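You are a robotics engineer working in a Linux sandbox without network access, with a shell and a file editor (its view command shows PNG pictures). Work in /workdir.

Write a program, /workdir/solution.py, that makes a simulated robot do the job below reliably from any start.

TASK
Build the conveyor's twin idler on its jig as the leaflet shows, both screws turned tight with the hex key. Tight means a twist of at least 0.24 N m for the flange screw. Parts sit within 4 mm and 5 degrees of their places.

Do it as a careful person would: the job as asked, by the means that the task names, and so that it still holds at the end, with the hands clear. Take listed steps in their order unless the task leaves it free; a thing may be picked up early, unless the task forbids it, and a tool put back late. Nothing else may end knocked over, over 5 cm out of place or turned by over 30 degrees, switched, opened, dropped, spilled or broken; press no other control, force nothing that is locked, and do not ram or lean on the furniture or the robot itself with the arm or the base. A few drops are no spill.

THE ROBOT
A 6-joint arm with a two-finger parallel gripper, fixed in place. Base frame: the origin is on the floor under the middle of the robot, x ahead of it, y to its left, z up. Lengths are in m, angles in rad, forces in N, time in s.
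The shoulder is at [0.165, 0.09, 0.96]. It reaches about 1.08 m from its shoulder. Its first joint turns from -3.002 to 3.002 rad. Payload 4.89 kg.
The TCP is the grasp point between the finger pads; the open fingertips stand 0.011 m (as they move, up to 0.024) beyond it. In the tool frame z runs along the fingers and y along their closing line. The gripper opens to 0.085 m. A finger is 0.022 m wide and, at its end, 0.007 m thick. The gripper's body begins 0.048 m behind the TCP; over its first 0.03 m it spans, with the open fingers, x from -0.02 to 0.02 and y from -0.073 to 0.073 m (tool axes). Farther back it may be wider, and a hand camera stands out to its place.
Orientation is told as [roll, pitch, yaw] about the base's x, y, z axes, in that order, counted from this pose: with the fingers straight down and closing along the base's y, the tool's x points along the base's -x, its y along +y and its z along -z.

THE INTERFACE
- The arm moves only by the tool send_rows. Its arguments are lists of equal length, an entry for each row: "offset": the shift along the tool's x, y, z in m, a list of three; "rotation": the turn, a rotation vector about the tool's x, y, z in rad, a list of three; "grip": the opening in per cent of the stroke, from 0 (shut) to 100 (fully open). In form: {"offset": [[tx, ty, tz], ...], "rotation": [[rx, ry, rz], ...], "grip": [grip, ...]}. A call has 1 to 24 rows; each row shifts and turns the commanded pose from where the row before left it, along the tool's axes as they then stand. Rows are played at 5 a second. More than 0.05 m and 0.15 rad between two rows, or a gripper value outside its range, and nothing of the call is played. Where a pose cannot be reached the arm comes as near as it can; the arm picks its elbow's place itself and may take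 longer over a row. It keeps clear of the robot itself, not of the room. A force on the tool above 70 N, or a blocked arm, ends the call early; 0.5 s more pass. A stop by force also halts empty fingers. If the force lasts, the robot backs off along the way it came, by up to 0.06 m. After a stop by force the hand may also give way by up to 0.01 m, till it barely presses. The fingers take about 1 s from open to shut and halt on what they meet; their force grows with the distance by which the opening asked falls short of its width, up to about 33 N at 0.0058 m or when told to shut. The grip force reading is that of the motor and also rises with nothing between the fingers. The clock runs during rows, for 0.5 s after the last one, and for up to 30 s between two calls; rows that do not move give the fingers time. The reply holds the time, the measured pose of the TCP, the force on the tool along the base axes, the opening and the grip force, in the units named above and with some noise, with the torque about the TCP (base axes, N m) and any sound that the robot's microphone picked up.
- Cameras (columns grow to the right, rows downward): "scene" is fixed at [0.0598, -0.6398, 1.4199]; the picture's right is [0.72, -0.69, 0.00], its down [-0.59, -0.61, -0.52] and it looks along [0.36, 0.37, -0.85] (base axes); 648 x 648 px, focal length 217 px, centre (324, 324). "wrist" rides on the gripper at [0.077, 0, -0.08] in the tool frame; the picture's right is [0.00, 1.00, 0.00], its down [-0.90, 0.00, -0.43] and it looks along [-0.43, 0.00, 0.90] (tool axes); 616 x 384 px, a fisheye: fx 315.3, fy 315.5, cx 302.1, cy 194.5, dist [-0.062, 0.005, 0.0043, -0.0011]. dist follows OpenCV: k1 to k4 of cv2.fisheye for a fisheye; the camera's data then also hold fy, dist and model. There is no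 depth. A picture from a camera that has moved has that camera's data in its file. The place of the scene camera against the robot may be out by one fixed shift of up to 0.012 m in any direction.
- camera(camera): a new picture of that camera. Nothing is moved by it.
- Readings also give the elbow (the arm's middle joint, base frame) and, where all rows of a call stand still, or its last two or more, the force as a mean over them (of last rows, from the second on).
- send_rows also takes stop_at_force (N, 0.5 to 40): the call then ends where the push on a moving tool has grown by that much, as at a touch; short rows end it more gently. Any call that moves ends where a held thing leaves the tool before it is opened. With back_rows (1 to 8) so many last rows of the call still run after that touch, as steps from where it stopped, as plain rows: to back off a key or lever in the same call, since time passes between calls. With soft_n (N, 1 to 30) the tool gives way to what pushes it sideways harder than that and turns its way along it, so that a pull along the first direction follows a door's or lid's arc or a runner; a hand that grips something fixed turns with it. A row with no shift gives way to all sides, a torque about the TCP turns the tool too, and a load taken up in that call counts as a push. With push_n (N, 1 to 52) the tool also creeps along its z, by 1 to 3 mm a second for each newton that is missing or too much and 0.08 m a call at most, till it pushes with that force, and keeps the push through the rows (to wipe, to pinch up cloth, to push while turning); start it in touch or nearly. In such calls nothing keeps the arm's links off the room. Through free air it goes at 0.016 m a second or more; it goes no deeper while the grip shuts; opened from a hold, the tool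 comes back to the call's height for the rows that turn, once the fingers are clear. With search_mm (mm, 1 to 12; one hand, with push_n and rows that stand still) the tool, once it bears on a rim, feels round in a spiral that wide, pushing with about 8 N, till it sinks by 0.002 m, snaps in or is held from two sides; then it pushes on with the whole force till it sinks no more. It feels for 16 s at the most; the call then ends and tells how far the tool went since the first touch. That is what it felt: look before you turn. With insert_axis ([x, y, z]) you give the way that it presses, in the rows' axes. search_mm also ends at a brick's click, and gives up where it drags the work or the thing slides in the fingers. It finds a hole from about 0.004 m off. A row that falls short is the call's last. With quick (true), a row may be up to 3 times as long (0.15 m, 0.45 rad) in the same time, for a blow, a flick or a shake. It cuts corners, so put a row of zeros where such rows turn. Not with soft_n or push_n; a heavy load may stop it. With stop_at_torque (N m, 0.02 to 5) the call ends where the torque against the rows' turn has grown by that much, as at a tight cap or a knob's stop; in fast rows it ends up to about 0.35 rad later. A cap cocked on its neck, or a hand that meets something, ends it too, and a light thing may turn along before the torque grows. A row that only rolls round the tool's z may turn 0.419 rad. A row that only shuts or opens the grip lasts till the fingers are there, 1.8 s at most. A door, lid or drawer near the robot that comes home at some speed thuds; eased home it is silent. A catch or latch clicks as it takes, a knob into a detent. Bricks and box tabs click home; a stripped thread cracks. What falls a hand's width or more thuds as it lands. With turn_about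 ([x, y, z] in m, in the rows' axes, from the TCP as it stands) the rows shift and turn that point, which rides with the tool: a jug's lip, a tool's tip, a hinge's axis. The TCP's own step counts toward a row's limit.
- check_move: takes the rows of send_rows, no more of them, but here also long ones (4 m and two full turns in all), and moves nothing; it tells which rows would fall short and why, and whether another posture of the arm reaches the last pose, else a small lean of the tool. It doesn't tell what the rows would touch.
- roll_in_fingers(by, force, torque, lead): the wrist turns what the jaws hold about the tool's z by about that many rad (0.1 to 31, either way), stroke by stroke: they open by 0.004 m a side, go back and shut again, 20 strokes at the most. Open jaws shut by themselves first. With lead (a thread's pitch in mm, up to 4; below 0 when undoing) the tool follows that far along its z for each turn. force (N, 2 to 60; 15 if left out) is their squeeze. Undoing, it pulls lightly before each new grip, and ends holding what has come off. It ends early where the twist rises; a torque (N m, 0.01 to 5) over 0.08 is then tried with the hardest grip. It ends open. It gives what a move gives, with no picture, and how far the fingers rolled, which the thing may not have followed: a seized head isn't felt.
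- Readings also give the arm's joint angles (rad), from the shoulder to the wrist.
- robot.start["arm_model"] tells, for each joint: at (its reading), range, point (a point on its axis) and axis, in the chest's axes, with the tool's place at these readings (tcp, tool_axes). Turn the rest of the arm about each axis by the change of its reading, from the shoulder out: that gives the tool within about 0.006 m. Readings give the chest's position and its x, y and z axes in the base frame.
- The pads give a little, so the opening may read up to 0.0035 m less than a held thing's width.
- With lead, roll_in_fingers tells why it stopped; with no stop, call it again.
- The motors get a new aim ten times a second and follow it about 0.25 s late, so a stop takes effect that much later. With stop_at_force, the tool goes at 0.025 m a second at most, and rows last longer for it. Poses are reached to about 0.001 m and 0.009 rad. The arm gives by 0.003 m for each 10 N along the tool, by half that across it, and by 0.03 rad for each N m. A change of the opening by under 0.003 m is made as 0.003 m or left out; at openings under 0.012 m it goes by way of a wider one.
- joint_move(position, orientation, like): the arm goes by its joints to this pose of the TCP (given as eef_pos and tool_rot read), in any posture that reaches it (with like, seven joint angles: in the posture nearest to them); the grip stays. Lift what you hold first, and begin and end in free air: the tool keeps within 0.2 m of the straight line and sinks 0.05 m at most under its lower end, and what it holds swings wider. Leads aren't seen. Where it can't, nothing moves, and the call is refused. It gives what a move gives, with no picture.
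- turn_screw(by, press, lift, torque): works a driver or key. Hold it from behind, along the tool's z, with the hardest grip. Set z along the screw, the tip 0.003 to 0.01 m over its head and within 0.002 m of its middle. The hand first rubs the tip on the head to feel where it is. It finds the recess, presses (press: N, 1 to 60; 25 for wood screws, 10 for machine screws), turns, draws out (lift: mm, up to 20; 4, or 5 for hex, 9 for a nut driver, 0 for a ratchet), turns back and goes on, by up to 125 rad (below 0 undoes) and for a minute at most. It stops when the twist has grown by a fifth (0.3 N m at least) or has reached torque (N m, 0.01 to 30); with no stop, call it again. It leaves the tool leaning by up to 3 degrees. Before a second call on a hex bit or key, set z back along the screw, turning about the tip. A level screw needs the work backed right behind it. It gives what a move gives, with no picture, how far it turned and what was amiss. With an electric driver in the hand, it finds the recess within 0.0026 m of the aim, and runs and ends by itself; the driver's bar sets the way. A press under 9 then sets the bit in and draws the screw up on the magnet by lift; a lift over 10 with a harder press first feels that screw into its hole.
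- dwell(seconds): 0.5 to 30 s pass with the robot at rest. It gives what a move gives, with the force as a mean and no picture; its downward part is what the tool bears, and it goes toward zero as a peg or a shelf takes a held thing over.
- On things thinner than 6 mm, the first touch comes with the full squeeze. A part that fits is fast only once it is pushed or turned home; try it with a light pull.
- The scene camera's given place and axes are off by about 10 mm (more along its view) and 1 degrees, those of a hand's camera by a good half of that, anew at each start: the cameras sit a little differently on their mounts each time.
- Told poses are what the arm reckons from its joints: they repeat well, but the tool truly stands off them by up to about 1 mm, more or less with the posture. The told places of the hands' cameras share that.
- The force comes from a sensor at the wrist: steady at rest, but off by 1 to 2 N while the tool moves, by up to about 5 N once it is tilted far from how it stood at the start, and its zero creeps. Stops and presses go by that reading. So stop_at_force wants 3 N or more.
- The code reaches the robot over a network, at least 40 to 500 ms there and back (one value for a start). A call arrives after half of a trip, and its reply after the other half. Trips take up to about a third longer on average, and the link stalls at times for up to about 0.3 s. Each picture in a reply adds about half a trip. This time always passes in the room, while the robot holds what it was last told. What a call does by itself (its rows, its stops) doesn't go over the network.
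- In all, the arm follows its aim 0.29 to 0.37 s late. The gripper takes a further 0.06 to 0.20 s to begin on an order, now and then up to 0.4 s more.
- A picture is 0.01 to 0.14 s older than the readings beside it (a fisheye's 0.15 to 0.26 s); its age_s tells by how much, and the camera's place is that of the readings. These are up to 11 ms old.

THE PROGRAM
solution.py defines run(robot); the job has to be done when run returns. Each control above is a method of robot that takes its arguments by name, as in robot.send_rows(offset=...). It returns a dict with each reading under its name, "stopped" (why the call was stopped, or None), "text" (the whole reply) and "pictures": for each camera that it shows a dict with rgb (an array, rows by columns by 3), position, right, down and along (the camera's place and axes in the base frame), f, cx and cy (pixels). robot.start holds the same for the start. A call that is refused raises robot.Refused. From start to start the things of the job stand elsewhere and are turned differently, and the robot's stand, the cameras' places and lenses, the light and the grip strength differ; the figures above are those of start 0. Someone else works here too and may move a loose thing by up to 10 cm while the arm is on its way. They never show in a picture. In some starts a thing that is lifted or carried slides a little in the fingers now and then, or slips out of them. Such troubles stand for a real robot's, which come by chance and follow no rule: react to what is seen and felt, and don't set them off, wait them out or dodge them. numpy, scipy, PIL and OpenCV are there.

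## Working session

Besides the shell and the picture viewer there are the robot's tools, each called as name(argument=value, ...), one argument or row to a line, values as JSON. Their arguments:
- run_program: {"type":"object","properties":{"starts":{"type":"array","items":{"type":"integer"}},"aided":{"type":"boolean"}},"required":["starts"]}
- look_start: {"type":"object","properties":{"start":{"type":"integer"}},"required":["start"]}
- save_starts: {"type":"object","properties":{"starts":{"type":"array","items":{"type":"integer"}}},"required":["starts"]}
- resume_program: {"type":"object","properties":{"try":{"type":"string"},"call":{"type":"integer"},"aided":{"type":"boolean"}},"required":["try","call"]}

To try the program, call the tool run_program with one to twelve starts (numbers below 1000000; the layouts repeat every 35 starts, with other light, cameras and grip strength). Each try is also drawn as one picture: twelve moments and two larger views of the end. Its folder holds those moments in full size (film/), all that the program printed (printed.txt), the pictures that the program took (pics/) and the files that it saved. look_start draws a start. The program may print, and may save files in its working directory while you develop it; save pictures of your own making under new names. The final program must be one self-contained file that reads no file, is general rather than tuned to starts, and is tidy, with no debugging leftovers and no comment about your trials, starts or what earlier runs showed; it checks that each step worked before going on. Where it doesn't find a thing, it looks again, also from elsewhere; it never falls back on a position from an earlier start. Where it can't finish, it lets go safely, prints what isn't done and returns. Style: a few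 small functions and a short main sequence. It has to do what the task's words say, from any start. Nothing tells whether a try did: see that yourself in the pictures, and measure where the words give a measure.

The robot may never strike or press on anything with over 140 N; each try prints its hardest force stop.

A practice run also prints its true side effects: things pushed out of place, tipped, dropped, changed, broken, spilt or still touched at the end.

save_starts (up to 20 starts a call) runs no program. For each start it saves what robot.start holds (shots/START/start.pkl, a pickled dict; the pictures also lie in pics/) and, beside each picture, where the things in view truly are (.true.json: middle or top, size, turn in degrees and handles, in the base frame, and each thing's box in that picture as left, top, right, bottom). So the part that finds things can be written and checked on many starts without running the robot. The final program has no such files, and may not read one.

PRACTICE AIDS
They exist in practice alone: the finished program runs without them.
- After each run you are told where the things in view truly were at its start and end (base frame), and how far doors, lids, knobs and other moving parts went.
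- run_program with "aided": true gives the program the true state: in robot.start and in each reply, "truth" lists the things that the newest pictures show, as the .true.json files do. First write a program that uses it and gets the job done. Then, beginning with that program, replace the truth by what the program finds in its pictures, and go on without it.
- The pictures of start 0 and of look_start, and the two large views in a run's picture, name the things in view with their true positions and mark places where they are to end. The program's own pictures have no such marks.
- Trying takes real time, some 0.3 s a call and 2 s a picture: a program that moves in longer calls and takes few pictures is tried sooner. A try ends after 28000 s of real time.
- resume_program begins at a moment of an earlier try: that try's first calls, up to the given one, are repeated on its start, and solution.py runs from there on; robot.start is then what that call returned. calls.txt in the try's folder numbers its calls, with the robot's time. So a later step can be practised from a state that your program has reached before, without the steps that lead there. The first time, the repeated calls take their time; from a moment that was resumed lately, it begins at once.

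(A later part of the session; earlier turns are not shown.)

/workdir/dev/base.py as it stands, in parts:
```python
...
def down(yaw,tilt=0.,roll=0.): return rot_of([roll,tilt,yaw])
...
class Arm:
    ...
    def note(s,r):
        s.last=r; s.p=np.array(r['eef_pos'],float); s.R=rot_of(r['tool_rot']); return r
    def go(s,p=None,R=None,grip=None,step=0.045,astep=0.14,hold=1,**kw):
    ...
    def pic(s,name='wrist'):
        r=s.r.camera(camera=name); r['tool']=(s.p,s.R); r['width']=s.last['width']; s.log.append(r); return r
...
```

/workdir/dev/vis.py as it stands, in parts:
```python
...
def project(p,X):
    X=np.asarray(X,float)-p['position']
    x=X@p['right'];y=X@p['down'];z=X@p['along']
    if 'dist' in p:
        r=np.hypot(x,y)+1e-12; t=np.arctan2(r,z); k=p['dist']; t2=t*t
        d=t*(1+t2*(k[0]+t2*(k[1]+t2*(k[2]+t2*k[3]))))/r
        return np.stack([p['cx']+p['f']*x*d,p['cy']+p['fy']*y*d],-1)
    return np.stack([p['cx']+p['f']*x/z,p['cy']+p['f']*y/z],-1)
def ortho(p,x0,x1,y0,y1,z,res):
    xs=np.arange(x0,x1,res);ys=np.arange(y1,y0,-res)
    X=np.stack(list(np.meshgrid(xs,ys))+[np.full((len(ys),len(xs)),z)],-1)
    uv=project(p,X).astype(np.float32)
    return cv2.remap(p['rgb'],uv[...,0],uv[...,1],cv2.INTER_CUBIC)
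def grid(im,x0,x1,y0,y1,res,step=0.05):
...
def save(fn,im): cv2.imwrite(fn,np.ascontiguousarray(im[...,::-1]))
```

```bash
cd /workdir/runs/006_start18 && grep ^go printed.txt | cut -c1-130 | head -36; python3 -c "
import pickle,cv2,numpy as np
L=pickle.load(open('log.pkl','rb'))
W=[r['pictures']['wrist']['rgb'] for r in L if 'wrist' in r['pictures']]
print(len(W))
def M(ims,fn,c=3):
    r=(len(ims)+c-1)//c; A=np.zeros((384*r,616*c,3),np.uint8)
    for i,x in enumerate(ims): A[i//c*384:i//c*384+384,i%c*616:i%c*616+616]=x
    cv2.imwrite(fn,A[...,::-1])
M(W[10:22],'/tmp/m.png')
"
```

```text
go [ 0.3 -0.5  1.1] err [0.  0.8 0.2] [-0.002  0.    -0.   ] [-0.2, -0.2, 0.0] 0.0851 
go [ 0.325  -0.5418  0.9548] err [-0.3  0.1 -0.7] [-0.     0.002  0.003] [0.6, -0.5, 0.2] 0.0851 
go [ 0.325  -0.4428  0.9478] err [-0.4 -0.3  0.6] [ 0.002 -0.003  0.002] [0.0, 0.3, -0.1] 0.0851 
go [ 0.3565 -0.5203  0.9548] err [ 1.2 -0.2 -0.9] [0.001 0.003 0.001] [0.8, -0.1, 0.3] 0.0851 
go [ 0.2643 -0.4844  0.9478] err [-0.6  0.3  0.8] [-0.005  0.002 -0.002] [0.1, 0.0, 0.0] 0.0851 
go [ 0.3478 -0.4831  0.9548] err [ 0.2 -0.1 -0.4] [ 0.006 -0.001 -0.006] [-0.4, 0.4, -0.3] 0.0851 
go [ 0.281  -0.5561  0.9478] err [-0.1 -0.   0.1] [-0.004 -0.002  0.009] [0.1, 0.1, 0.2] 0.0851 
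go [ 0.2935 -0.5203  0.9548] err [ 0.5 -0.2  0.7] [-0.001  0.002 -0.   ] [-0.7, -1.0, 0.5] 0.0851 
go [ 0.3857 -0.4844  0.9478] err [0.6 0.3 0. ] [ 0.002 -0.005 -0.002] [0.1, -0.3, -0.3] 0.0851 
go [ 0.2977 -0.4881  0.9548] err [-0.7 -0.5  0.1] [ 0.002  0.002 -0.001] [-1.0, -0.3, 0.3] 0.0851 
go [ 0.3777 -0.5463  0.9478] err [-0.2  1.   0.2] [-0.002  0.001  0.001] [-0.1, -0.1, 0.3] 0.0851 
go [ 0.325 -0.538  1.   ] err [-0.1 -0.9 -0.8] [ 0.    -0.005  0.002] [0.5, 0.1, 0.0] 0.0851 
go [ 0.288  -0.5736  0.8798] err [ 0.4 -0.  -0. ] [-0.     0.003  0.002] [0.9, -0.4, 0.1] 0.0851 
go [ 0.288 -0.555  0.875] err [-0.2  0.4  0. ] [ 0.  0. -0.] [0.1, -0.2, 0.3] 0.0851 
go [ 0.362  -0.5736  0.8798] err [-0.3 -0.5 -0. ] [0.003 0.002 0.001] [0.6, -0.5, 0.0] 0.0851 
go [ 0.362 -0.555  0.875] err [ 0.2 -0.2  0.2] [-0.002 -0.002 -0.   ] [-0.1, -0.1, -0.2] 0.0851 
go [ 0.325 -0.538  0.95 ] err [-0.1  0.  -0.5] [-0.003 -0.002 -0.   ] [0.1, -0.1, -0.5] 0.0851 
go [ 0.325 -0.438  0.95 ] err [0.3 0.2 0.3] [0.007 0.002 0.002] [-0.7, 0.0, -0.1] 0.0851 
go [ 0.325  -0.4567  0.8475] err [-0.1 -0.2  0.5] [-0.002 -0.002 -0.   ] [-0.7, 0.4, 0.1] 0.0851 
go [ 0.325 -0.438  0.95 ] err [ 0.3  0.3 -0.4] [-0.003  0.004 -0.004] [-0.1, 0.2, -0.2] 0.0851 
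go [ 0.165  -0.4536  0.8748] err [ 0.  -0.5 -0.3] [ 0.003 -0.002  0.002] [0.3, -0.5, 0.5] 0.0851 
go [ 0.185 -0.415  0.82 ] err [ 0.4  0.1 -0. ] [-0.002  0.004  0.002] [-0.2, 0.1, -0.3] 0.0851 
go [ 0.185 -0.415  0.79 ] err [-0.1  0.  -0.1] [ 0.002 -0.003 -0.005] [0.6, 0.0, 0.0] 0.0851 
go [ 0.185 -0.418  0.95 ] err [-0.1  0.9 -0.3] [-0.005 -0.003  0.004] [0.1, 0.4, -0.4] 0.0851 
go [ 0.185 -0.338  0.95 ] err [-0.1 -1.8  0.5] [ 0.016 -0.    -0.   ] [-1.0, 0.3, -0.3] 0.0851 
go [ 0.125  -0.3284  0.8584] err [ 59.1 -11.2  91.1] [ 0.016 -0.    -0.   ] [-1.0, 0.2, -0.3] 0.0851 
go [ 0.125 -0.318  0.95 ] err [ 59.1 -21.6  -0.5] [ 0.016 -0.    -0.002] [-0.8, 0.4, -0.1] 0.0851 
go [ 0.44  -0.318  0.95 ] err [ 0.3  0.6 -0.8] [-0.007  0.002  0.003] [-1.1, 1.0, -0.4] 0.0851 
go [ 0.44   -0.3184  0.8584] err [-1.   0.4  0.6] [0.002 0.004 0.002] [-1.0, 0.2, 0.0] 0.0851 
go [ 0.44  -0.318  0.95 ] err [-0.5 -0.5 -0.5] [-0.    -0.004 -0.006] [-0.7, 0.3, -0.2] 0.0851 
go [ 0.575 -0.418  0.95 ] err [ 0.9  0.2 -0.3] [ 0.  0. -0.] [0.5, 0.1, -0.1] 0.0851 
go [ 0.582  -0.4286  0.7748] err [-0.6 -0.  -0.3] [ 0.001 -0.002  0.002] [0.3, 0.0, 0.4] 0.0851 
go [ 0.582 -0.407  0.77 ] err [ 0.8 -0.8  0.8] [0.003 0.005 0.004] [0.0, 0.3, -0.1] 0.0851 
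go [ 0.56 -0.39  0.9 ] err [-1.   1.2 -0.7] [-0.004 -0.003 -0.005] [0.1, 0.0, 0.1] 0.0851 
go [ 0.52  -0.385  0.9  ] err [0.5 0.  0.5] [ 0.002 -0.003  0.002] [0.2, -0.3, -0.2] 0.0851 
go [ 0.52  -0.385  0.755] err [-0.3 -0.7 -0.2] [0. 0. 0.] [-0.1, 0.2, 0.1] 0.0684 
24
```

View /tmp/m.png

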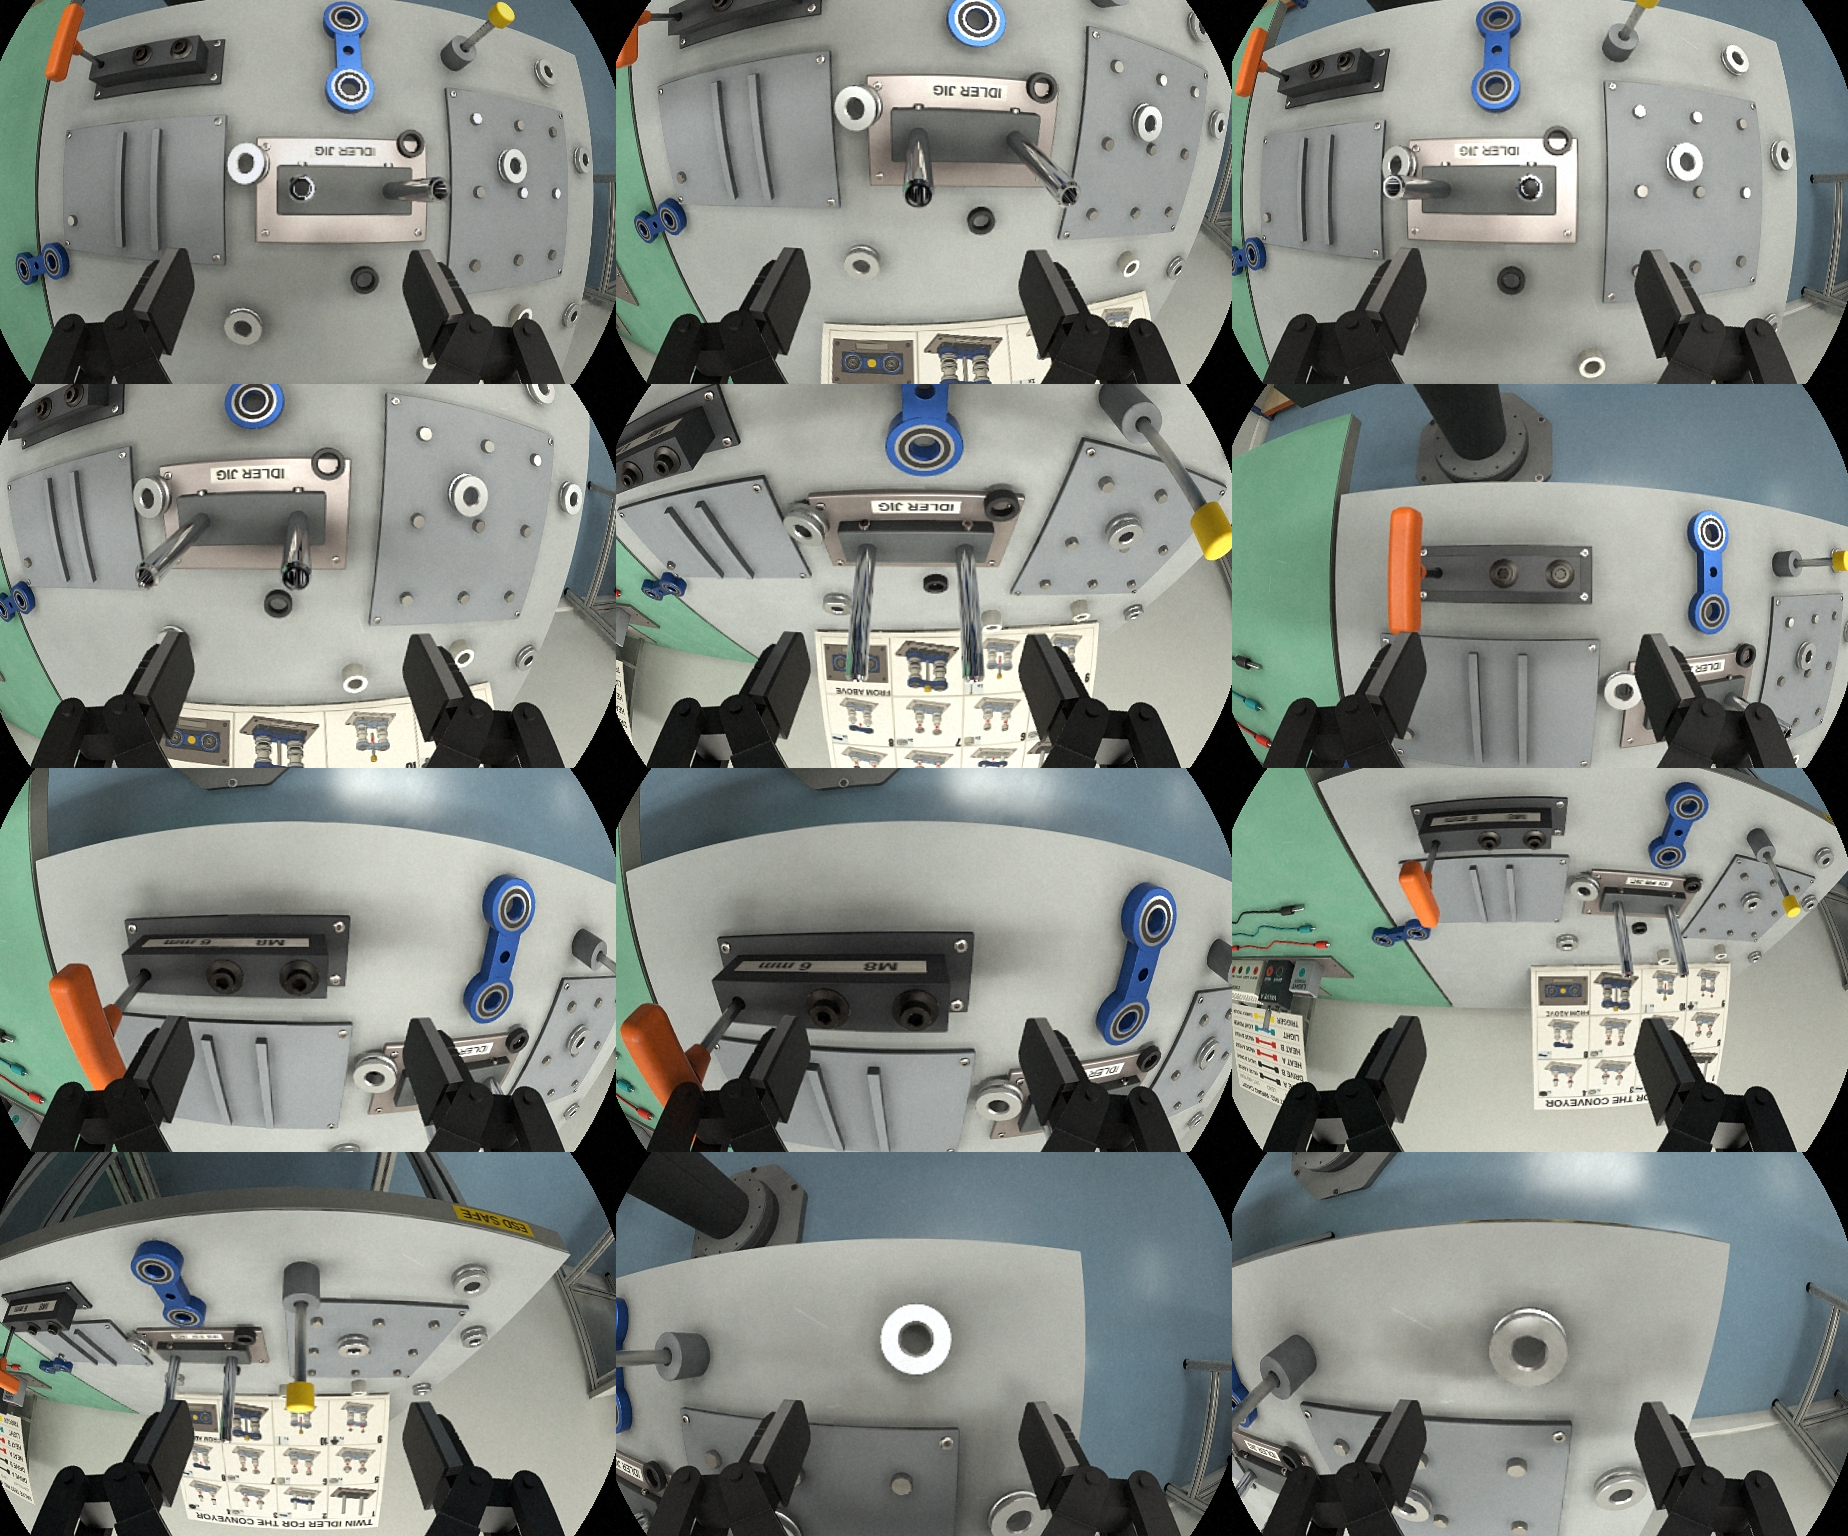

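```bash
cd /workdir && cat > dev/calib0.py <<'E'
import sys; sys.path.insert(0,'/workdir/dev')
from vis import *
from scipy.optimize import least_squares
from scipy.spatial.transform import Rotation as Rot
from scipy.sparse import lil_matrix
def corrected(p,c):
    A=np.stack([p['right'],p['down'],p['along']],1); B=A@Rot.from_rotvec(c[3:6]).as_matrix()
    q=dict(p); q['position']=p['position']+A@c[:3]; q['right'],q['down'],q['along']=B.T
    if len(c)>6: q['f']=p['f']*(1+c[6]); q['fy']=p['fy']*(1+c[6]); q['cx']=p['cx']+c[7]*1000; q['cy']=p['cy']+c[8]*1000;
    return q
def rays(p,uv):
    K=np.array([[p['f'],0,p['cx']],[0,p['fy'],p['cy']],[0,0,1]])
    n=cv2.fisheye.undistortPoints(np.asarray(uv,float).reshape(-1,1,2),K,np.array(p['dist'],float))[:,0]
    d=n[:,:1]*p['right']+n[:,1:]*p['down']+p['along']
    return d/np.linalg.norm(d,axis=1,keepdims=True)
def valid(uv):
    u,v=uv[...,0],uv[...,1]
    return (u>6)&(u<610)&(v>6)&(v<378)&(np.hypot(u-302,v-194)<315)&~((v>238)&((abs(u-302)>92)))
def calibrate(P,O,nc=6,c0=None):
    res=0.0007; b=(O[0]-0.33,O[0]+0.33,O[1]-0.2,O[1]+0.2); z=0.726
    c=np.zeros(nc) if c0 is None else c0
    for it in range(2):
        Q=[corrected(p,c) for p in P]
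        G=[]
        for q in Q:
            g=cv2.cvtColor(ortho(q,*b,z,res),cv2.COLOR_RGB2GRAY).astype(np.float32)
            g=np.log(g+20); g=g-cv2.GaussianBlur(g,(0,0),10); G.append(np.clip(128+g*130,0,255).astype(np.uint8))
        w=lambda t:np.c_[b[0]+t[:,0]*res,b[3]-t[:,1]*res,np.full(len(t),z)]
        obs=[];n=0
        for i in range(0,len(P),2):
            t=cv2.goodFeaturesToTrack(G[i],150,0.03,12,blockSize=7)[:,0]
            t=t[valid(project(Q[i],w(t)))]
            tr=[[(i,u)] for u in project(Q[i],w(t))]
            for j in range(len(P)):
                if j==i: continue
                t2,st,e=cv2.calcOpticalFlowPyrLK(G[i],G[j],t,None,winSize=(19,19),maxLevel=3 if it==0 else 1)
                t3,st2,e2=cv2.calcOpticalFlowPyrLK(G[j],G[i],t2,None,winSize=(19,19),maxLevel=3 if it==0 else 1)
                uv=project(Q[j],w(t2))
                ok=(st[:,0]>0)&(st2[:,0]>0)&(np.linalg.norm(t3-t,axis=1)<0.5)&valid(uv)&(e[:,0]<14)
                for k in np.flatnonzero(ok): tr[k].append((j,uv[k]))
            obs+=[x for x in tr if len(x)>=4]
        pi=np.array([k for k,x in enumerate(obs) for _ in x]); vi=np.array([o[0] for x in obs for o in x]); UV=np.array([o[1] for x in obs for o in x])
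        W=np.ones(len(pi))
        def resid(c,W):
            C=np.zeros((len(pi),3));D=C.copy()
            for j,p in enumerate(P):
                q=corrected(p,c); m=vi==j
                if m.any(): C[m]=q['position']; D[m]=rays(q,UV[m])
            M=np.eye(3)-D[:,:,None]*D[:,None]; A=np.zeros((len(obs),3,3)); B=np.zeros((len(obs),3))
            np.add.at(A,pi,M*W[:,None,None]); np.add.at(B,pi,np.einsum('nij,nj->ni',M,C)*W[:,None])
            X=np.linalg.solve(A+1e-9*np.eye(3),B[...,None])[...,0]
            e=np.einsum('nij,nj->ni',M,X[pi]-C)/np.linalg.norm(X[pi]-C,axis=1)[:,None]*315
            return e,X
        for k in range(8):
            e,X=resid(c,W); W=1/(1+(np.linalg.norm(e,axis=1)/max(0.4,3*0.6**k))**2)
            c=least_squares(lambda c:(resid(c,W)[0]*np.sqrt(W)[:,None]).ravel(),c,x_scale=0.005,max_nfev=3).x
        e,X=resid(c,W)
        print(len(obs),len(pi),np.median(np.linalg.norm(e,axis=1)),np.round(c*1000,2),np.percentile(X[:,2],[10,25,50,75,90]).round(4))
    print([np.round(e[vi==j].T@W[vi==j]/W[vi==j].sum(),2).tolist() for j in range(len(P))])
    return c
if __name__=='__main__':
    L=pickle.load(open('/workdir/runs/006_start18/log.pkl','rb'))
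    P=[r['pictures']['wrist'] for r in L if 'wrist' in r['pictures']]
    O=[0.325,-0.538]
    c=calibrate(P[:10],O); np.save('/tmp/c18.npy',c)
    calibrate(P[:10],O,9)
    calibrate(P[:6],O)
    calibrate(P[4:10],O)
    calibrate(P[:14],O)
E
time python3 dev/calib0.py
```

```text
316 1699 0.20381754759053305 [ 1.79  2.15 16.29  1.03  1.93 -3.38] [0.7259 0.7278 0.7339 0.7407 0.7502]
329 1793 0.20883926586401622 [ 1.67  2.34 15.7   1.57  2.33 -3.91] [0.7238 0.7265 0.7328 0.7386 0.75  ]
[[-0.08, 0.01, -0.0], [0.03, -0.05, 0.06], [-0.01, 0.15, 0.01], [0.04, -0.04, 0.05], [0.18, -0.03, 0.02], [0.0, -0.03, -0.02], [-0.09, 0.08, -0.02], [0.02, 0.02, -0.04], [-0.01, -0.19, -0.01], [0.05, -0.02, -0.03]]
316 1699 0.20165752640776877 [ 1.78  2.15 15.65 -0.49  2.47 -3.44  3.23  0.16  0.47] [0.7257 0.7276 0.7339 0.7401 0.7502]
338 1848 0.20523767449494065 [ 1.66  2.31 15.17 -0.25  2.48 -3.91  3.3   0.03  0.53] [0.724  0.7264 0.7324 0.7382 0.7479]
[[-0.08, 0.0, -0.0], [0.03, -0.04, 0.05], [-0.0, 0.15, 0.01], [0.04, -0.03, 0.05], [0.18, -0.02, 0.02], [0.0, -0.03, -0.02], [-0.08, 0.08, -0.02], [0.03, 0.01, -0.04], [-0.01, -0.19, -0.0], [0.02, -0.02, -0.03]]
50 218 0.1697396364783646 [ 1.14  2.34 16.47  1.56  3.56 -1.74] [0.7252 0.7262 0.7301 0.7338 0.7379]
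55 249 0.17508291144419266 [ 1.15  2.29 13.74  1.36  3.63 -3.7 ] [0.7246 0.7256 0.7264 0.7322 0.7342]
[[-0.03, -0.04, -0.02], [-0.01, -0.03, 0.04], [-0.01, 0.16, -0.01], [0.0, -0.05, 0.03], [0.06, -0.04, 0.01], [-0.06, -0.02, -0.04]]
74 334 0.18457995725290893 [ 2.13  2.75  0.17  2.04  1.15 -3.49] [0.7258 0.7269 0.7325 0.7389 0.7394]
82 383 0.19353263160634052 [ 2.11  2.9   5.5   2.69  1.07 -3.55] [0.7254 0.7268 0.7318 0.7379 0.7392]
[[0.09, 0.01, 0.02], [-0.03, 0.04, -0.01], [-0.02, 0.1, -0.01], [-0.01, 0.03, -0.02], [-0.06, -0.18, 0.02], [0.0, 0.02, -0.02]]
431 2897 0.22938121604271752 [ 1.43  1.84 -1.48 -0.18  3.26 -7.9 ] [0.7243 0.7263 0.732  0.7372 0.7548]
467 3269 0.2354901468365882 [ 1.45  1.85 -1.56 -0.16  3.2  -7.78] [0.7247 0.7264 0.7313 0.7363 0.7508]
[[-0.09, -0.01, -0.0], [0.08, -0.07, 0.08], [0.04, 0.15, 0.01], [0.08, -0.07, 0.08], [0.2, 0.03, 0.01], [-0.02, -0.02, -0.02], [-0.05, 0.02, -0.01], [0.06, -0.0, -0.03], [-0.05, -0.21, 0.01], [0.04, -0.05, -0.04], [-0.01, 0.0, -0.02], [-0.15, 0.0, -0.04], [-0.11, 0.17, -0.01], [0.09, 0.01, 0.05]]
real	0m5.233s
user	0m7.182s
sys	0m0.983s
```

```bash
cd /workdir && cat > /tmp/g.py <<'E'
import sys; sys.path.insert(0,'/workdir/dev')
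from calib0 import *
L=pickle.load(open('/workdir/runs/006_start18/log.pkl','rb'))
P=[r['pictures']['wrist'] for r in L if 'wrist' in r['pictures']]
L2=pickle.load(open('/workdir/runs/004_start18/log.pkl','rb'))
P2=[r['pictures']['wrist'] for r in L2]
O=[0.325,-0.538]
c=calibrate(P[:14]+[P[15]]+[P2[i] for i in (0,8,9,10,11)],O); np.save('/tmp/c18.npy',c)
Q=[corrected(p,c) for p in P+P2]
pickle.dump(Q,open('/tmp/Q18.pkl','wb'))
def med(Qs,b,z,res):
    S=[]
    xs=np.arange(b[0],b[1],res);ys=np.arange(b[3],b[2],-res)
    X=np.stack(list(np.meshgrid(xs,ys))+[np.full((len(ys),len(xs)),z)],-1)
    for q in Qs:
        im=ortho(q,*b,z,res).astype(np.float32); im[~valid(project(q,X))]=np.nan; S.append(im)
    return np.nan_to_num(np.nanmedian(S,0)).astype(np.uint8)
b=(O[0]-0.36,O[0]+0.36,O[1]-0.22,O[1]+0.22);res=0.0004
im=med(Q[:14]+[Q[15]]+[Q[24+i] for i in (0,8,9,10,11)],b,0.726,res)
save('/tmp/o0.png',grid(im,-0.36,0.36,-0.22,0.22,res))
E
python3 /tmp/g.py 2>&1 | grep -v Warn
```

```text
499 3994 0.24256552466929143 [ 1.25  1.54 -1.19 -1.14  3.71 -6.94] [0.7239 0.7264 0.7316 0.7347 0.7493]
531 4447 0.24652031341601438 [ 1.27  1.55 -1.19 -1.09  3.66 -6.93] [0.7241 0.7264 0.7309 0.7343 0.7413]
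[[-0.09, 0.02, -0.01], [0.08, -0.11, 0.09], [0.01, 0.2, 0.0], [0.13, -0.07, 0.09], [0.18, 0.04, 0.01], [-0.02, -0.01, -0.03], [-0.03, 0.04, -0.0], [0.04, 0.01, -0.03], [-0.03, -0.21, 0.01], [0.03, -0.03, -0.04], [0.03, 0.03, -0.01], [-0.14, 0.07, -0.01], [-0.16, 0.18, 0.0], [0.06, 0.02, 0.07], [-0.03, 0.1, -0.03], [0.05, -0.09, 0.01], [0.03, 0.03, -0.02], [-0.07, -0.12, -0.02], [-0.15, 0.01, -0.09], [-0.01, 0.09, -0.01]]
```

View /tmp/o0.png

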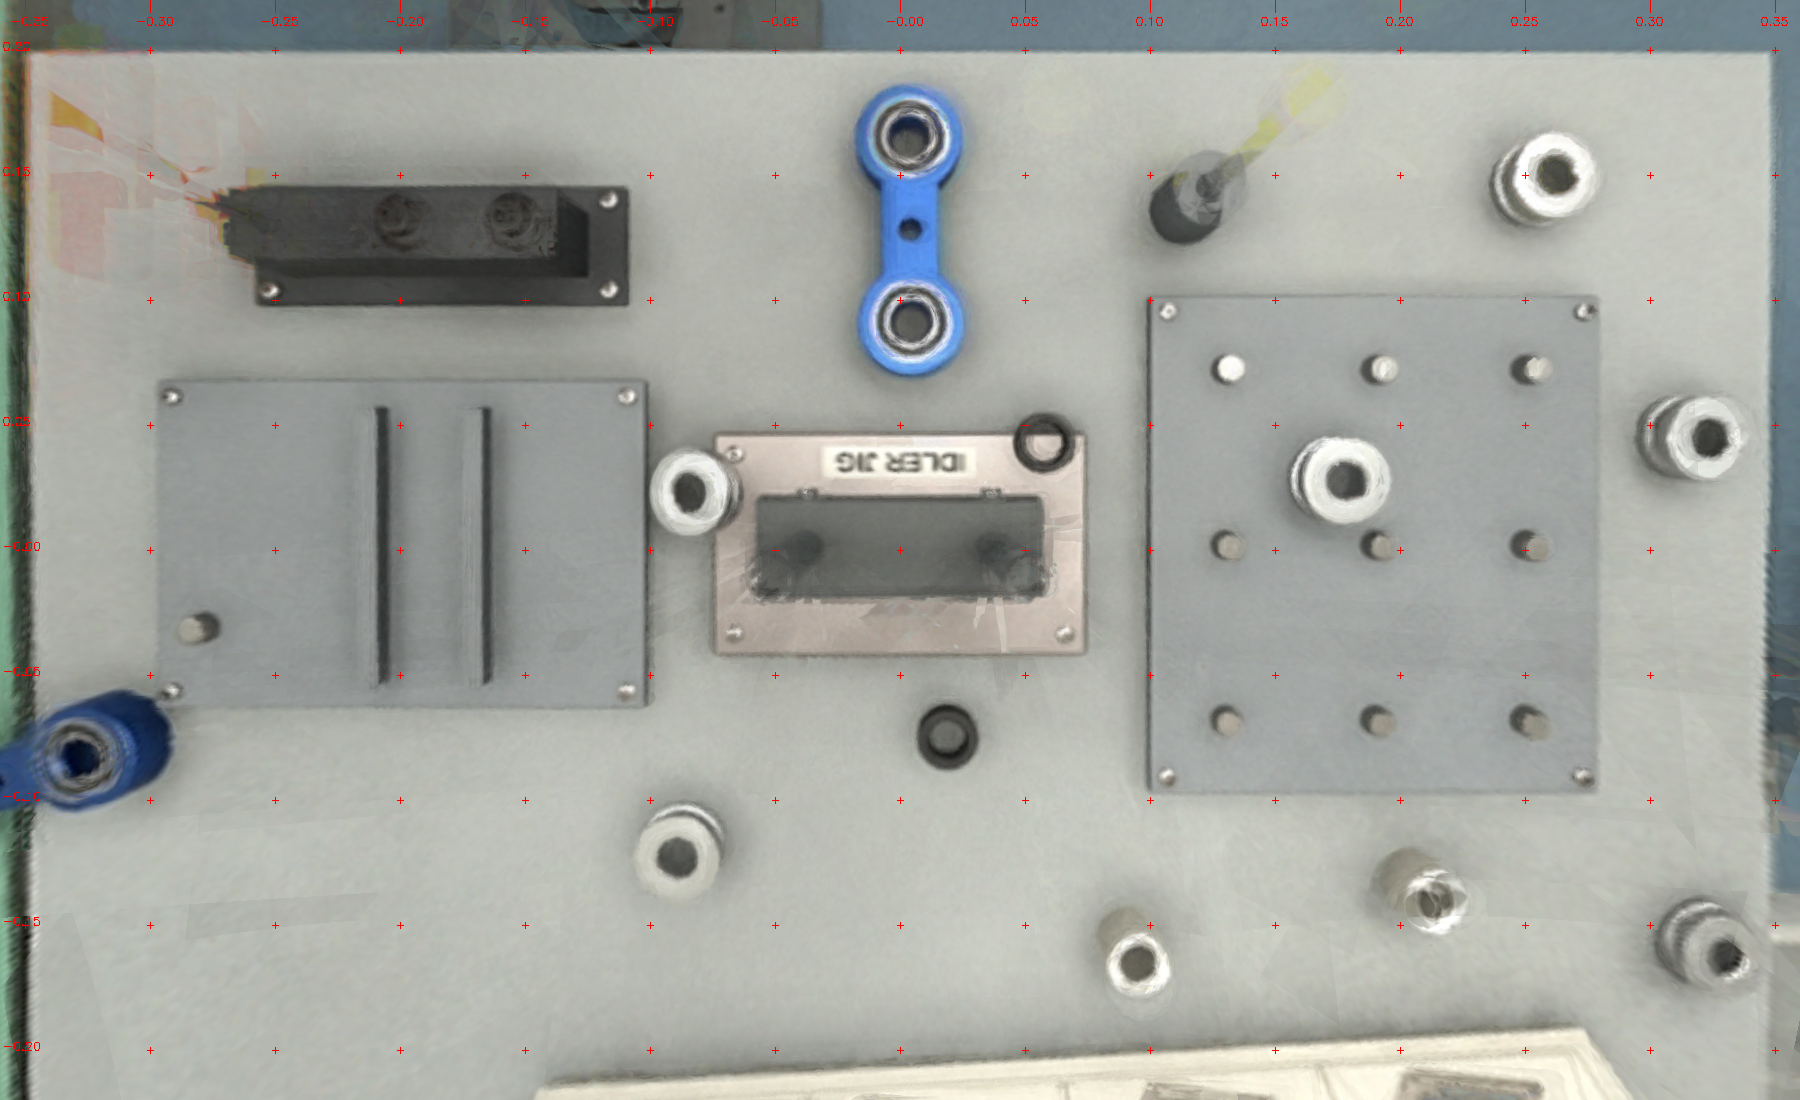

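```bash
cd /workdir && cat > dev/wire.py <<'E'
import sys; sys.path.insert(0,'/workdir/dev')
from vis import *
def circ(c,r,n=60,ax=(0,0,1)):
    ax=np.array(ax,float); u=np.cross(ax,[0.3,1,0.1]); u/=np.linalg.norm(u); v=np.cross(ax,u)
    t=np.linspace(0,2*np.pi,n)[:,None]; return np.array(c)+r*(np.cos(t)*u+np.sin(t)*v)
def box(x0,x1,y0,y1,z0,z1):
    c=np.array([[x0,y0],[x1,y0],[x1,y1],[x0,y1],[x0,y0]]); L=[]
    for a,b in zip(c,c[1:]):
        for z in (z0,z1): L.append(np.linspace([*a,z],[*b,z],20))
        L.append(np.linspace([*a,z0],[*a,z1],5))
    return L
def cyl(x,y,r,z0,z1): return [circ([x,y,z0],r),circ([x,y,z1],r)]
def draw(q,lines,centre,half,k,col=(255,0,0),dots=True):
    u0,v0=np.round(project(q,centre)).astype(int)-half
    M=np.array([[k,0,-k*u0],[0,k,-k*v0]],float)
    im=cv2.warpAffine(q['rgb'],M,(2*half*k,2*half*k),flags=cv2.INTER_CUBIC)
    for L in lines:
        uv=(project(q,L)-[u0,v0])*k
        if dots:
            for u in uv:
                if abs(u).max()<5000: cv2.circle(im,(int(round(u[0])),int(round(u[1]))),1,col,-1)
        else: cv2.polylines(im,[np.round(uv*16).astype(np.int32)],False,col,1,cv2.LINE_AA,4)
    return im
def sheet(ims,fn,c=3):
    h=max(i.shape[0] for i in ims); w=max(i.shape[1] for i in ims); r=(len(ims)+c-1)//c; A=np.zeros((h*r,w*c,3),np.uint8)
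    for i,x in enumerate(ims): A[i//c*h:i//c*h+x.shape[0],i%c*w:i%c*w+x.shape[1]]=x
    save(fn,A)
E
cat > /tmp/w.py <<'E'
import sys; sys.path.insert(0,'/workdir/dev')
from wire import *
Q=pickle.load(open('/tmp/Q18.pkl','rb'))
O=np.array([0.325,-0.5355,0.72])
M=box(-.074,.074,-.044,.044,0,.006)+box(-.055,.055,-.018,.018,.006,.018)+cyl(-.037,0,.006,.018,.113)+cyl(.037,0,.006,.018,.113)
M+=box(-.258,-.11,.093,.141,0,.006)+box(-.243,-.125,.104,.130,.006,.034)+cyl(-.14,.117,.0105,.034,.036)+cyl(-.14,.117,.0065,.036,.044)+cyl(-.18,.117,.0105,.034,.036)+cyl(-.18,.117,.0065,.036,.044)
M+=box(-.238,-.222,.082,.152,.093,.109)+cyl(.115,.132,.012,0,.02)+cyl(.115,.132,.009,.092,.108)+cyl(.115,.132,.003,.02,.092)
M+=box(-.211,-.205,-.055,.055,.006,.014)+box(-.171,-.165,-.055,.055,.006,.014)
for x in (.13,.19,.25):
    for y in (-.07,0,.07): M+=cyl(x,y,.005,.006,.013)
M=[m+O for m in M]
ims=[draw(Q[14],M,O+[0,0,.05],100,3),draw(Q[11],M,O+[0,0,.04],100,3),draw(Q[19],M,O+[.115,.132,.05],100,3),draw(Q[17],M,O+[-.16,.117,.03],100,3),draw(Q[16],M,O+[-.22,.117,.06],100,3),draw(Q[15],M,O+[-.19,.09,.03],100,3)]
sheet(ims,'/tmp/m.png')
E
python3 /tmp/w.py
```

```text
(no output)
```

View /tmp/m.png

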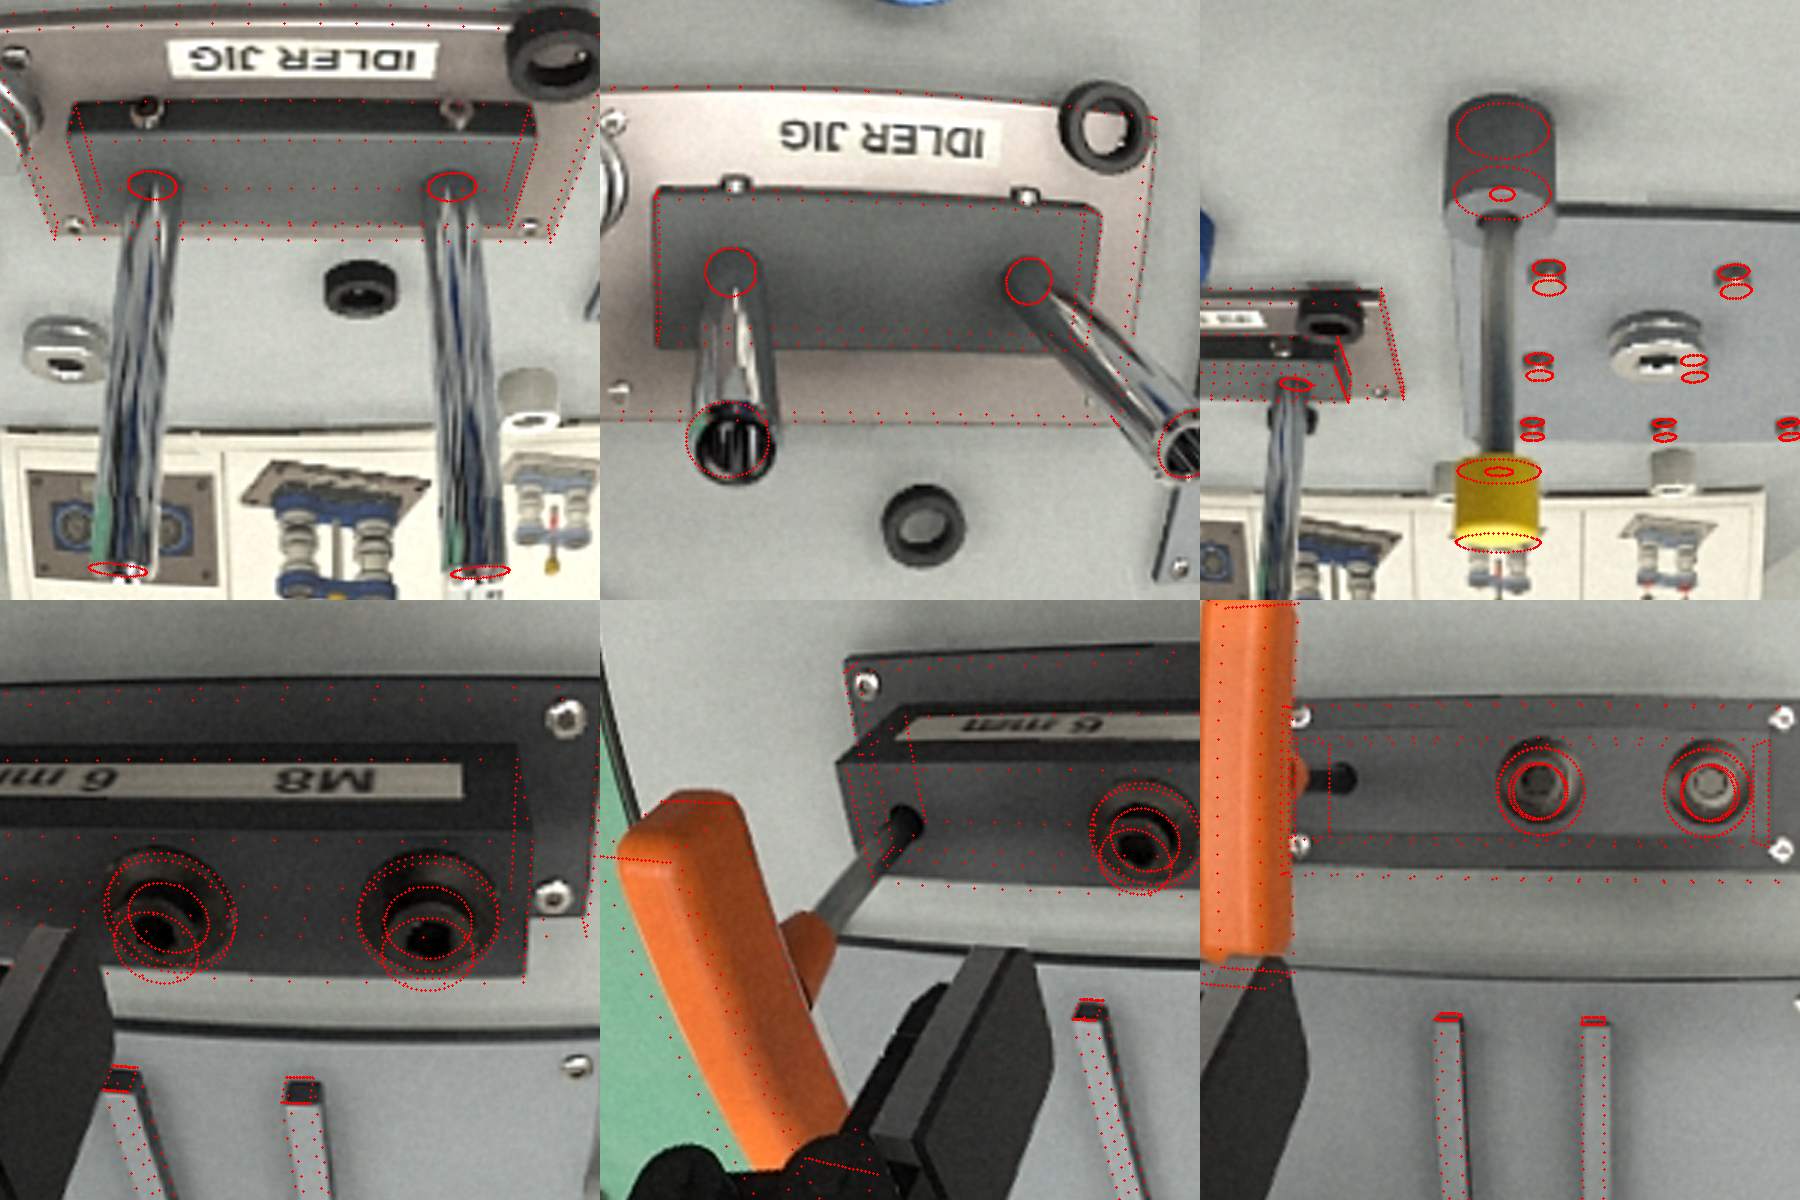

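```bash
cd /workdir
cat dev/base.py > dev/x1.py; cat >> dev/x1.py <<'E'
def run(robot):
    a=Arm(robot)
    try: work(a,robot)
    finally: pickle.dump(a.log,open('log.pkl','wb'))
O=np.array([0.325,-0.535,0.72]); Y=-np.pi/2
def show(a,name):
    r=a.pic()
    for t in r.get('truth',[]):
        if np.linalg.norm(np.array(t['centre'][:2])-a.p[:2])<0.06: print('   truth',t)
def pick(a,c,yaw,w):
    a.go([a.p[0],a.p[1],0.90]); a.go([c[0],c[1],0.90],down(yaw),grip=(w+0.014)/0.085*100)
    a.go([c[0],c[1],0.78]); show(a,'pre'); a.go([c[0],c[1],c[2]+0.0245]); a.go(grip=0,hold=0); print(a.last['text'])
    a.go([c[0],c[1],0.90]); show(a,'held')
def probe(a,d,f=5):
    p=a.p.copy(); a.go(p+d,step=0.0005,stop_at_force=f,hold=0); r=a.note(a.r.dwell(seconds=0.5)); print('PROBE',d,np.round((a.p-O)*1000,1),r['mean force'],r['torque']); a.go(p)
def work(a,robot):
    a.go([0.3,-0.5,1.0],down(Y))
    pick(a,[0.329,-0.414,0.72],np.radians(-89),0.024)
    a.go(O+[0,0,0.18],down(0)); a.go(O+[0,0,0.147]); show(a,'over')
    a.go(O+[0,0,0.12],step=0.002,stop_at_force=6,hold=0); print(a.last['text']); show(a,'in')
    if not a.last['stopped']:
        for d in ([1,0,0],[-1,0,0],[0,1,0],[0,-1,0]): probe(a,np.array(d)*0.004)
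        a.go(O+[0,0,0.04],step=0.004,stop_at_force=8,hold=0); print(a.last['text']); show(a,'low'); a.pic('scene')
        a.go(grip=42,hold=0); print(a.last['text'])
        a.go(O+[0,0,0.18]); show(a,'left')
        pick(a,[0.582,-0.393,0.72],Y,0.035)
        S=O+[0.0365,0,0]
        a.go(S+[0,0,0.18],down(-np.pi/4-np.pi/2)); a.go(S+[0,0,0.147]); show(a,'over')
        a.go(S+[0,0,0.12],step=0.002,stop_at_force=6,hold=0); print(a.last['text']); show(a,'in')
        if not a.last['stopped']:
            for d in ([1,0,0],[-1,0,0],[0,1,0],[0,-1,0]): probe(a,np.array(d)*0.004)
            a.go(S+[0,0,0.04],step=0.004,stop_at_force=8,hold=0); print(a.last['text']); show(a,'low'); a.pic('scene')
            a.go(grip=52,hold=0); print(a.last['text'])
            a.go(S+[0,0,0.18]); show(a,'left')
E
cp dev/x1.py solution.py
```

```text
(no output)
```

run_program(
  starts=[18],
  aided=true,
)

```text
start 18: the program ran to its end; ended at 19 s after 14 calls; force stops 0; side effects: ir block0 is still touched; picture: runs/007_start18/film.png
truly, at the start (base frame, m): bearing block middle [0.329, -0.414, 0.727], turned -89.0 degrees; belt pulley middle [0.582, -0.393, 0.726], turned -121.0 degrees; belt pulley middle [0.65, -0.7, 0.726], turned -106.0 degrees; short spacer middle [0.344, -0.615, 0.724], turned -57.0 degrees; short spacer middle [0.382, -0.497, 0.73], turned 87.0 degrees; belt pulley middle [0.238, -0.66, 0.726], turned -121.0 degrees; belt pulley middle [0.497, -0.512, 0.732], turned -133.0 degrees; long spacer middle [0.532, -0.674, 0.73], turned 95.0 degrees; long spacer middle [0.417, -0.698, 0.73], turned 23.0 degrees; belt pulley middle [0.642, -0.495, 0.726], turned -34.0 degrees; belt pulley middle [0.245, -0.517, 0.731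], turned 94.0 degrees; bearing block middle [-0.028, -0.629, 0.727], turned 15.0 degrees; guard pin middle [0.44, -0.403, 0.774], turned -180.0 degrees; flange screw middle [0.185, -0.418, 0.754], turned -180.0 degrees; flange screw middle [0.145, -0.418, 0.754], turned -180.0 degrees; t-handle hex key middle [0.095, -0.418, 0.776], turned -90.0 degrees
truly, at the end (base frame, m): bearing block middle [0.325, -0.538, 0.836], turned 0.0 degrees; belt pulley middle [0.65, -0.7, 0.726], turned -106.0 degrees; short spacer middle [0.344, -0.615, 0.724], turned -57.0 degrees; short spacer middle [0.382, -0.497, 0.73], turned 87.0 degrees; belt pulley middle [0.238, -0.66, 0.726], turned -121.0 degrees; long spacer middle [0.532, -0.674, 0.73], turned 95.0 degrees; long spacer middle [0.417, -0.698, 0.73], turned 23.0 degrees; belt pulley middle [0.642, -0.495, 0.726], turned -34.0 degrees; belt pulley middle [0.245, -0.517, 0.731], turned 94.0 degrees; bearing block middle [-0.028, -0.629, 0.727], turned 15.0 degrees; guard pin middle [0.44, -0.403, 0.774], turned -180.0 degrees; flange screw middle [0.185, -0.418, 0.754], turned -180.0 degrees; flange screw middle [0.145, -0.418, 0.754], turned -180.0 degrees; t-handle hex key middle [0.095, -0.418, 0.776], turned -90.0 degrees; leaflet middle [0.395, -0.841, 0.853], turned -177.0 degrees
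 [ 0.    -0.002  0.002] [0.0, 0.3, -0.3] 0.0851 
go [ 0.329 -0.414  0.9  ] err [-0.7 -0.2  0.3] [-0.003 -0.    -0.006] [0.1, -0.7, -0.2] 0.0383 
go [ 0.329 -0.414  0.78 ] err [0.3 0.  0.2] [0.001 0.    0.   ] [0.0, -0.2, 0.0] 0.0383 
   truth {'name': 'bearing block', 'centre': [0.329, -0.414, 0.727], 'size': [0.115, 0.041, 0.014], 'yaw': -89.0, 'tilt': 0, 'foot_top_z': [0.72, 0.734]}
go [ 0.329  -0.414   0.7445] err [-0.1  0.2 -0.4] [0. 0. 0.] [-0.3, 0.4, 0.4] 0.0383 
go [ 0.3289 -0.4138  0.7441] err [0.  0.1 0. ] [ 0.    -0.002  0.   ] [0.0, 0.5, 0.1] 0.022 
clock: 10.1
eef_pos: [0.3289, -0.4137, 0.7441]
tool_rot: [0.002, -0.002, -1.559]
wrist_force: [0.0, 0.5, 0.1]
mean force: [-0.08, 0.36, 0.37]
torque: [-0.07, 0.0, 0.01]
width: 0.022
gripper_force: 25.8
joint angles: [-1.269, 0.485, 0.0, 2.19, 2.677, 1.571, 0.288]
elbow: [0.1249, -0.1869, 1.3358]
joints allow a turn about the tool's z of: [2.618, -3.316]
chest position: [-0.0, -0.0001, 0.96]
chest axes: [[1.0, 0.0, 0.0], [0.0, 1.0, 0.0], [0.0, 0.0, 1.0]]
go [ 0.329 -0.414  0.9  ] err [ 0.5 -0.2  0.8] [-0.     0.002 -0.   ] [0.0, -0.3, -1.5] 0.022 
   truth {'name': 'bearing block', 'centre': [0.33, -0.414, 0.884], 'size': [0.115, 0.041, 0.014], 'yaw': -89.0, 'tilt': 0, 'foot_top_z': [0.877, 0.891]}
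go [ 0.325 -0.535  0.9  ] err [ 0.4  0.  -0.5] [0.003 0.002 0.002] [0.1, 0.0, -1.2] 0.022 
go [ 0.325 -0.535  0.867] err [-0.4 -0.1 -0.3] [-0.    -0.    -0.002] [0.2, 0.2, -1.3] 0.022 
   truth {'name': 'bearing block', 'centre': [0.324, -0.536, 0.85], 'size': [0.115, 0.041, 0.014], 'yaw': 0.0, 'tilt': 0, 'foot_top_z': [0.842, 0.857]}
go [ 0.325 -0.535  0.84 ] err [ 0.3 -1.9 13.1] [-0.003 -0.     0.   ] [0.0, -4.7, -2.5] 0.022 stopped in row 9: the force on the tool changed by as much a
clock: 18.6
eef_pos: [0.3253, -0.5369, 0.8531]
tool_rot: [0.0, 0.002, 0.0]
wrist_force: [0.0, -4.7, -2.5]
torque: [-0.03, -0.06, -0.01]
width: 0.022
gripper_force: 26.2
joint angles: [-1.337, 0.44, 0.0, 1.819, 2.258, 1.573, -1.337]
elbow: [0.1089, -0.1749, 1.344]
joints allow a turn about the tool's z of: [4.363, -1.571]
chest position: [-0.0, -0.0002, 0.96]
chest axes: [[1.0, 0.0, 0.0], [0.0, 1.0, 0.0002], [0.0, -0.0002, 1.0]]
stopped in row 9: the force on the tool changed by as much as was asked; the commanded pose now lies on the row's line, as far along as the tool got
   truth {'name': 'bearing block', 'centre': [0.325, -0.538, 0.836], 'size': [0.115, 0.041, 0.014], 'yaw': 0.0, 'tilt': 0, 'foot_top_z': [0.829, 0.843]}
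```

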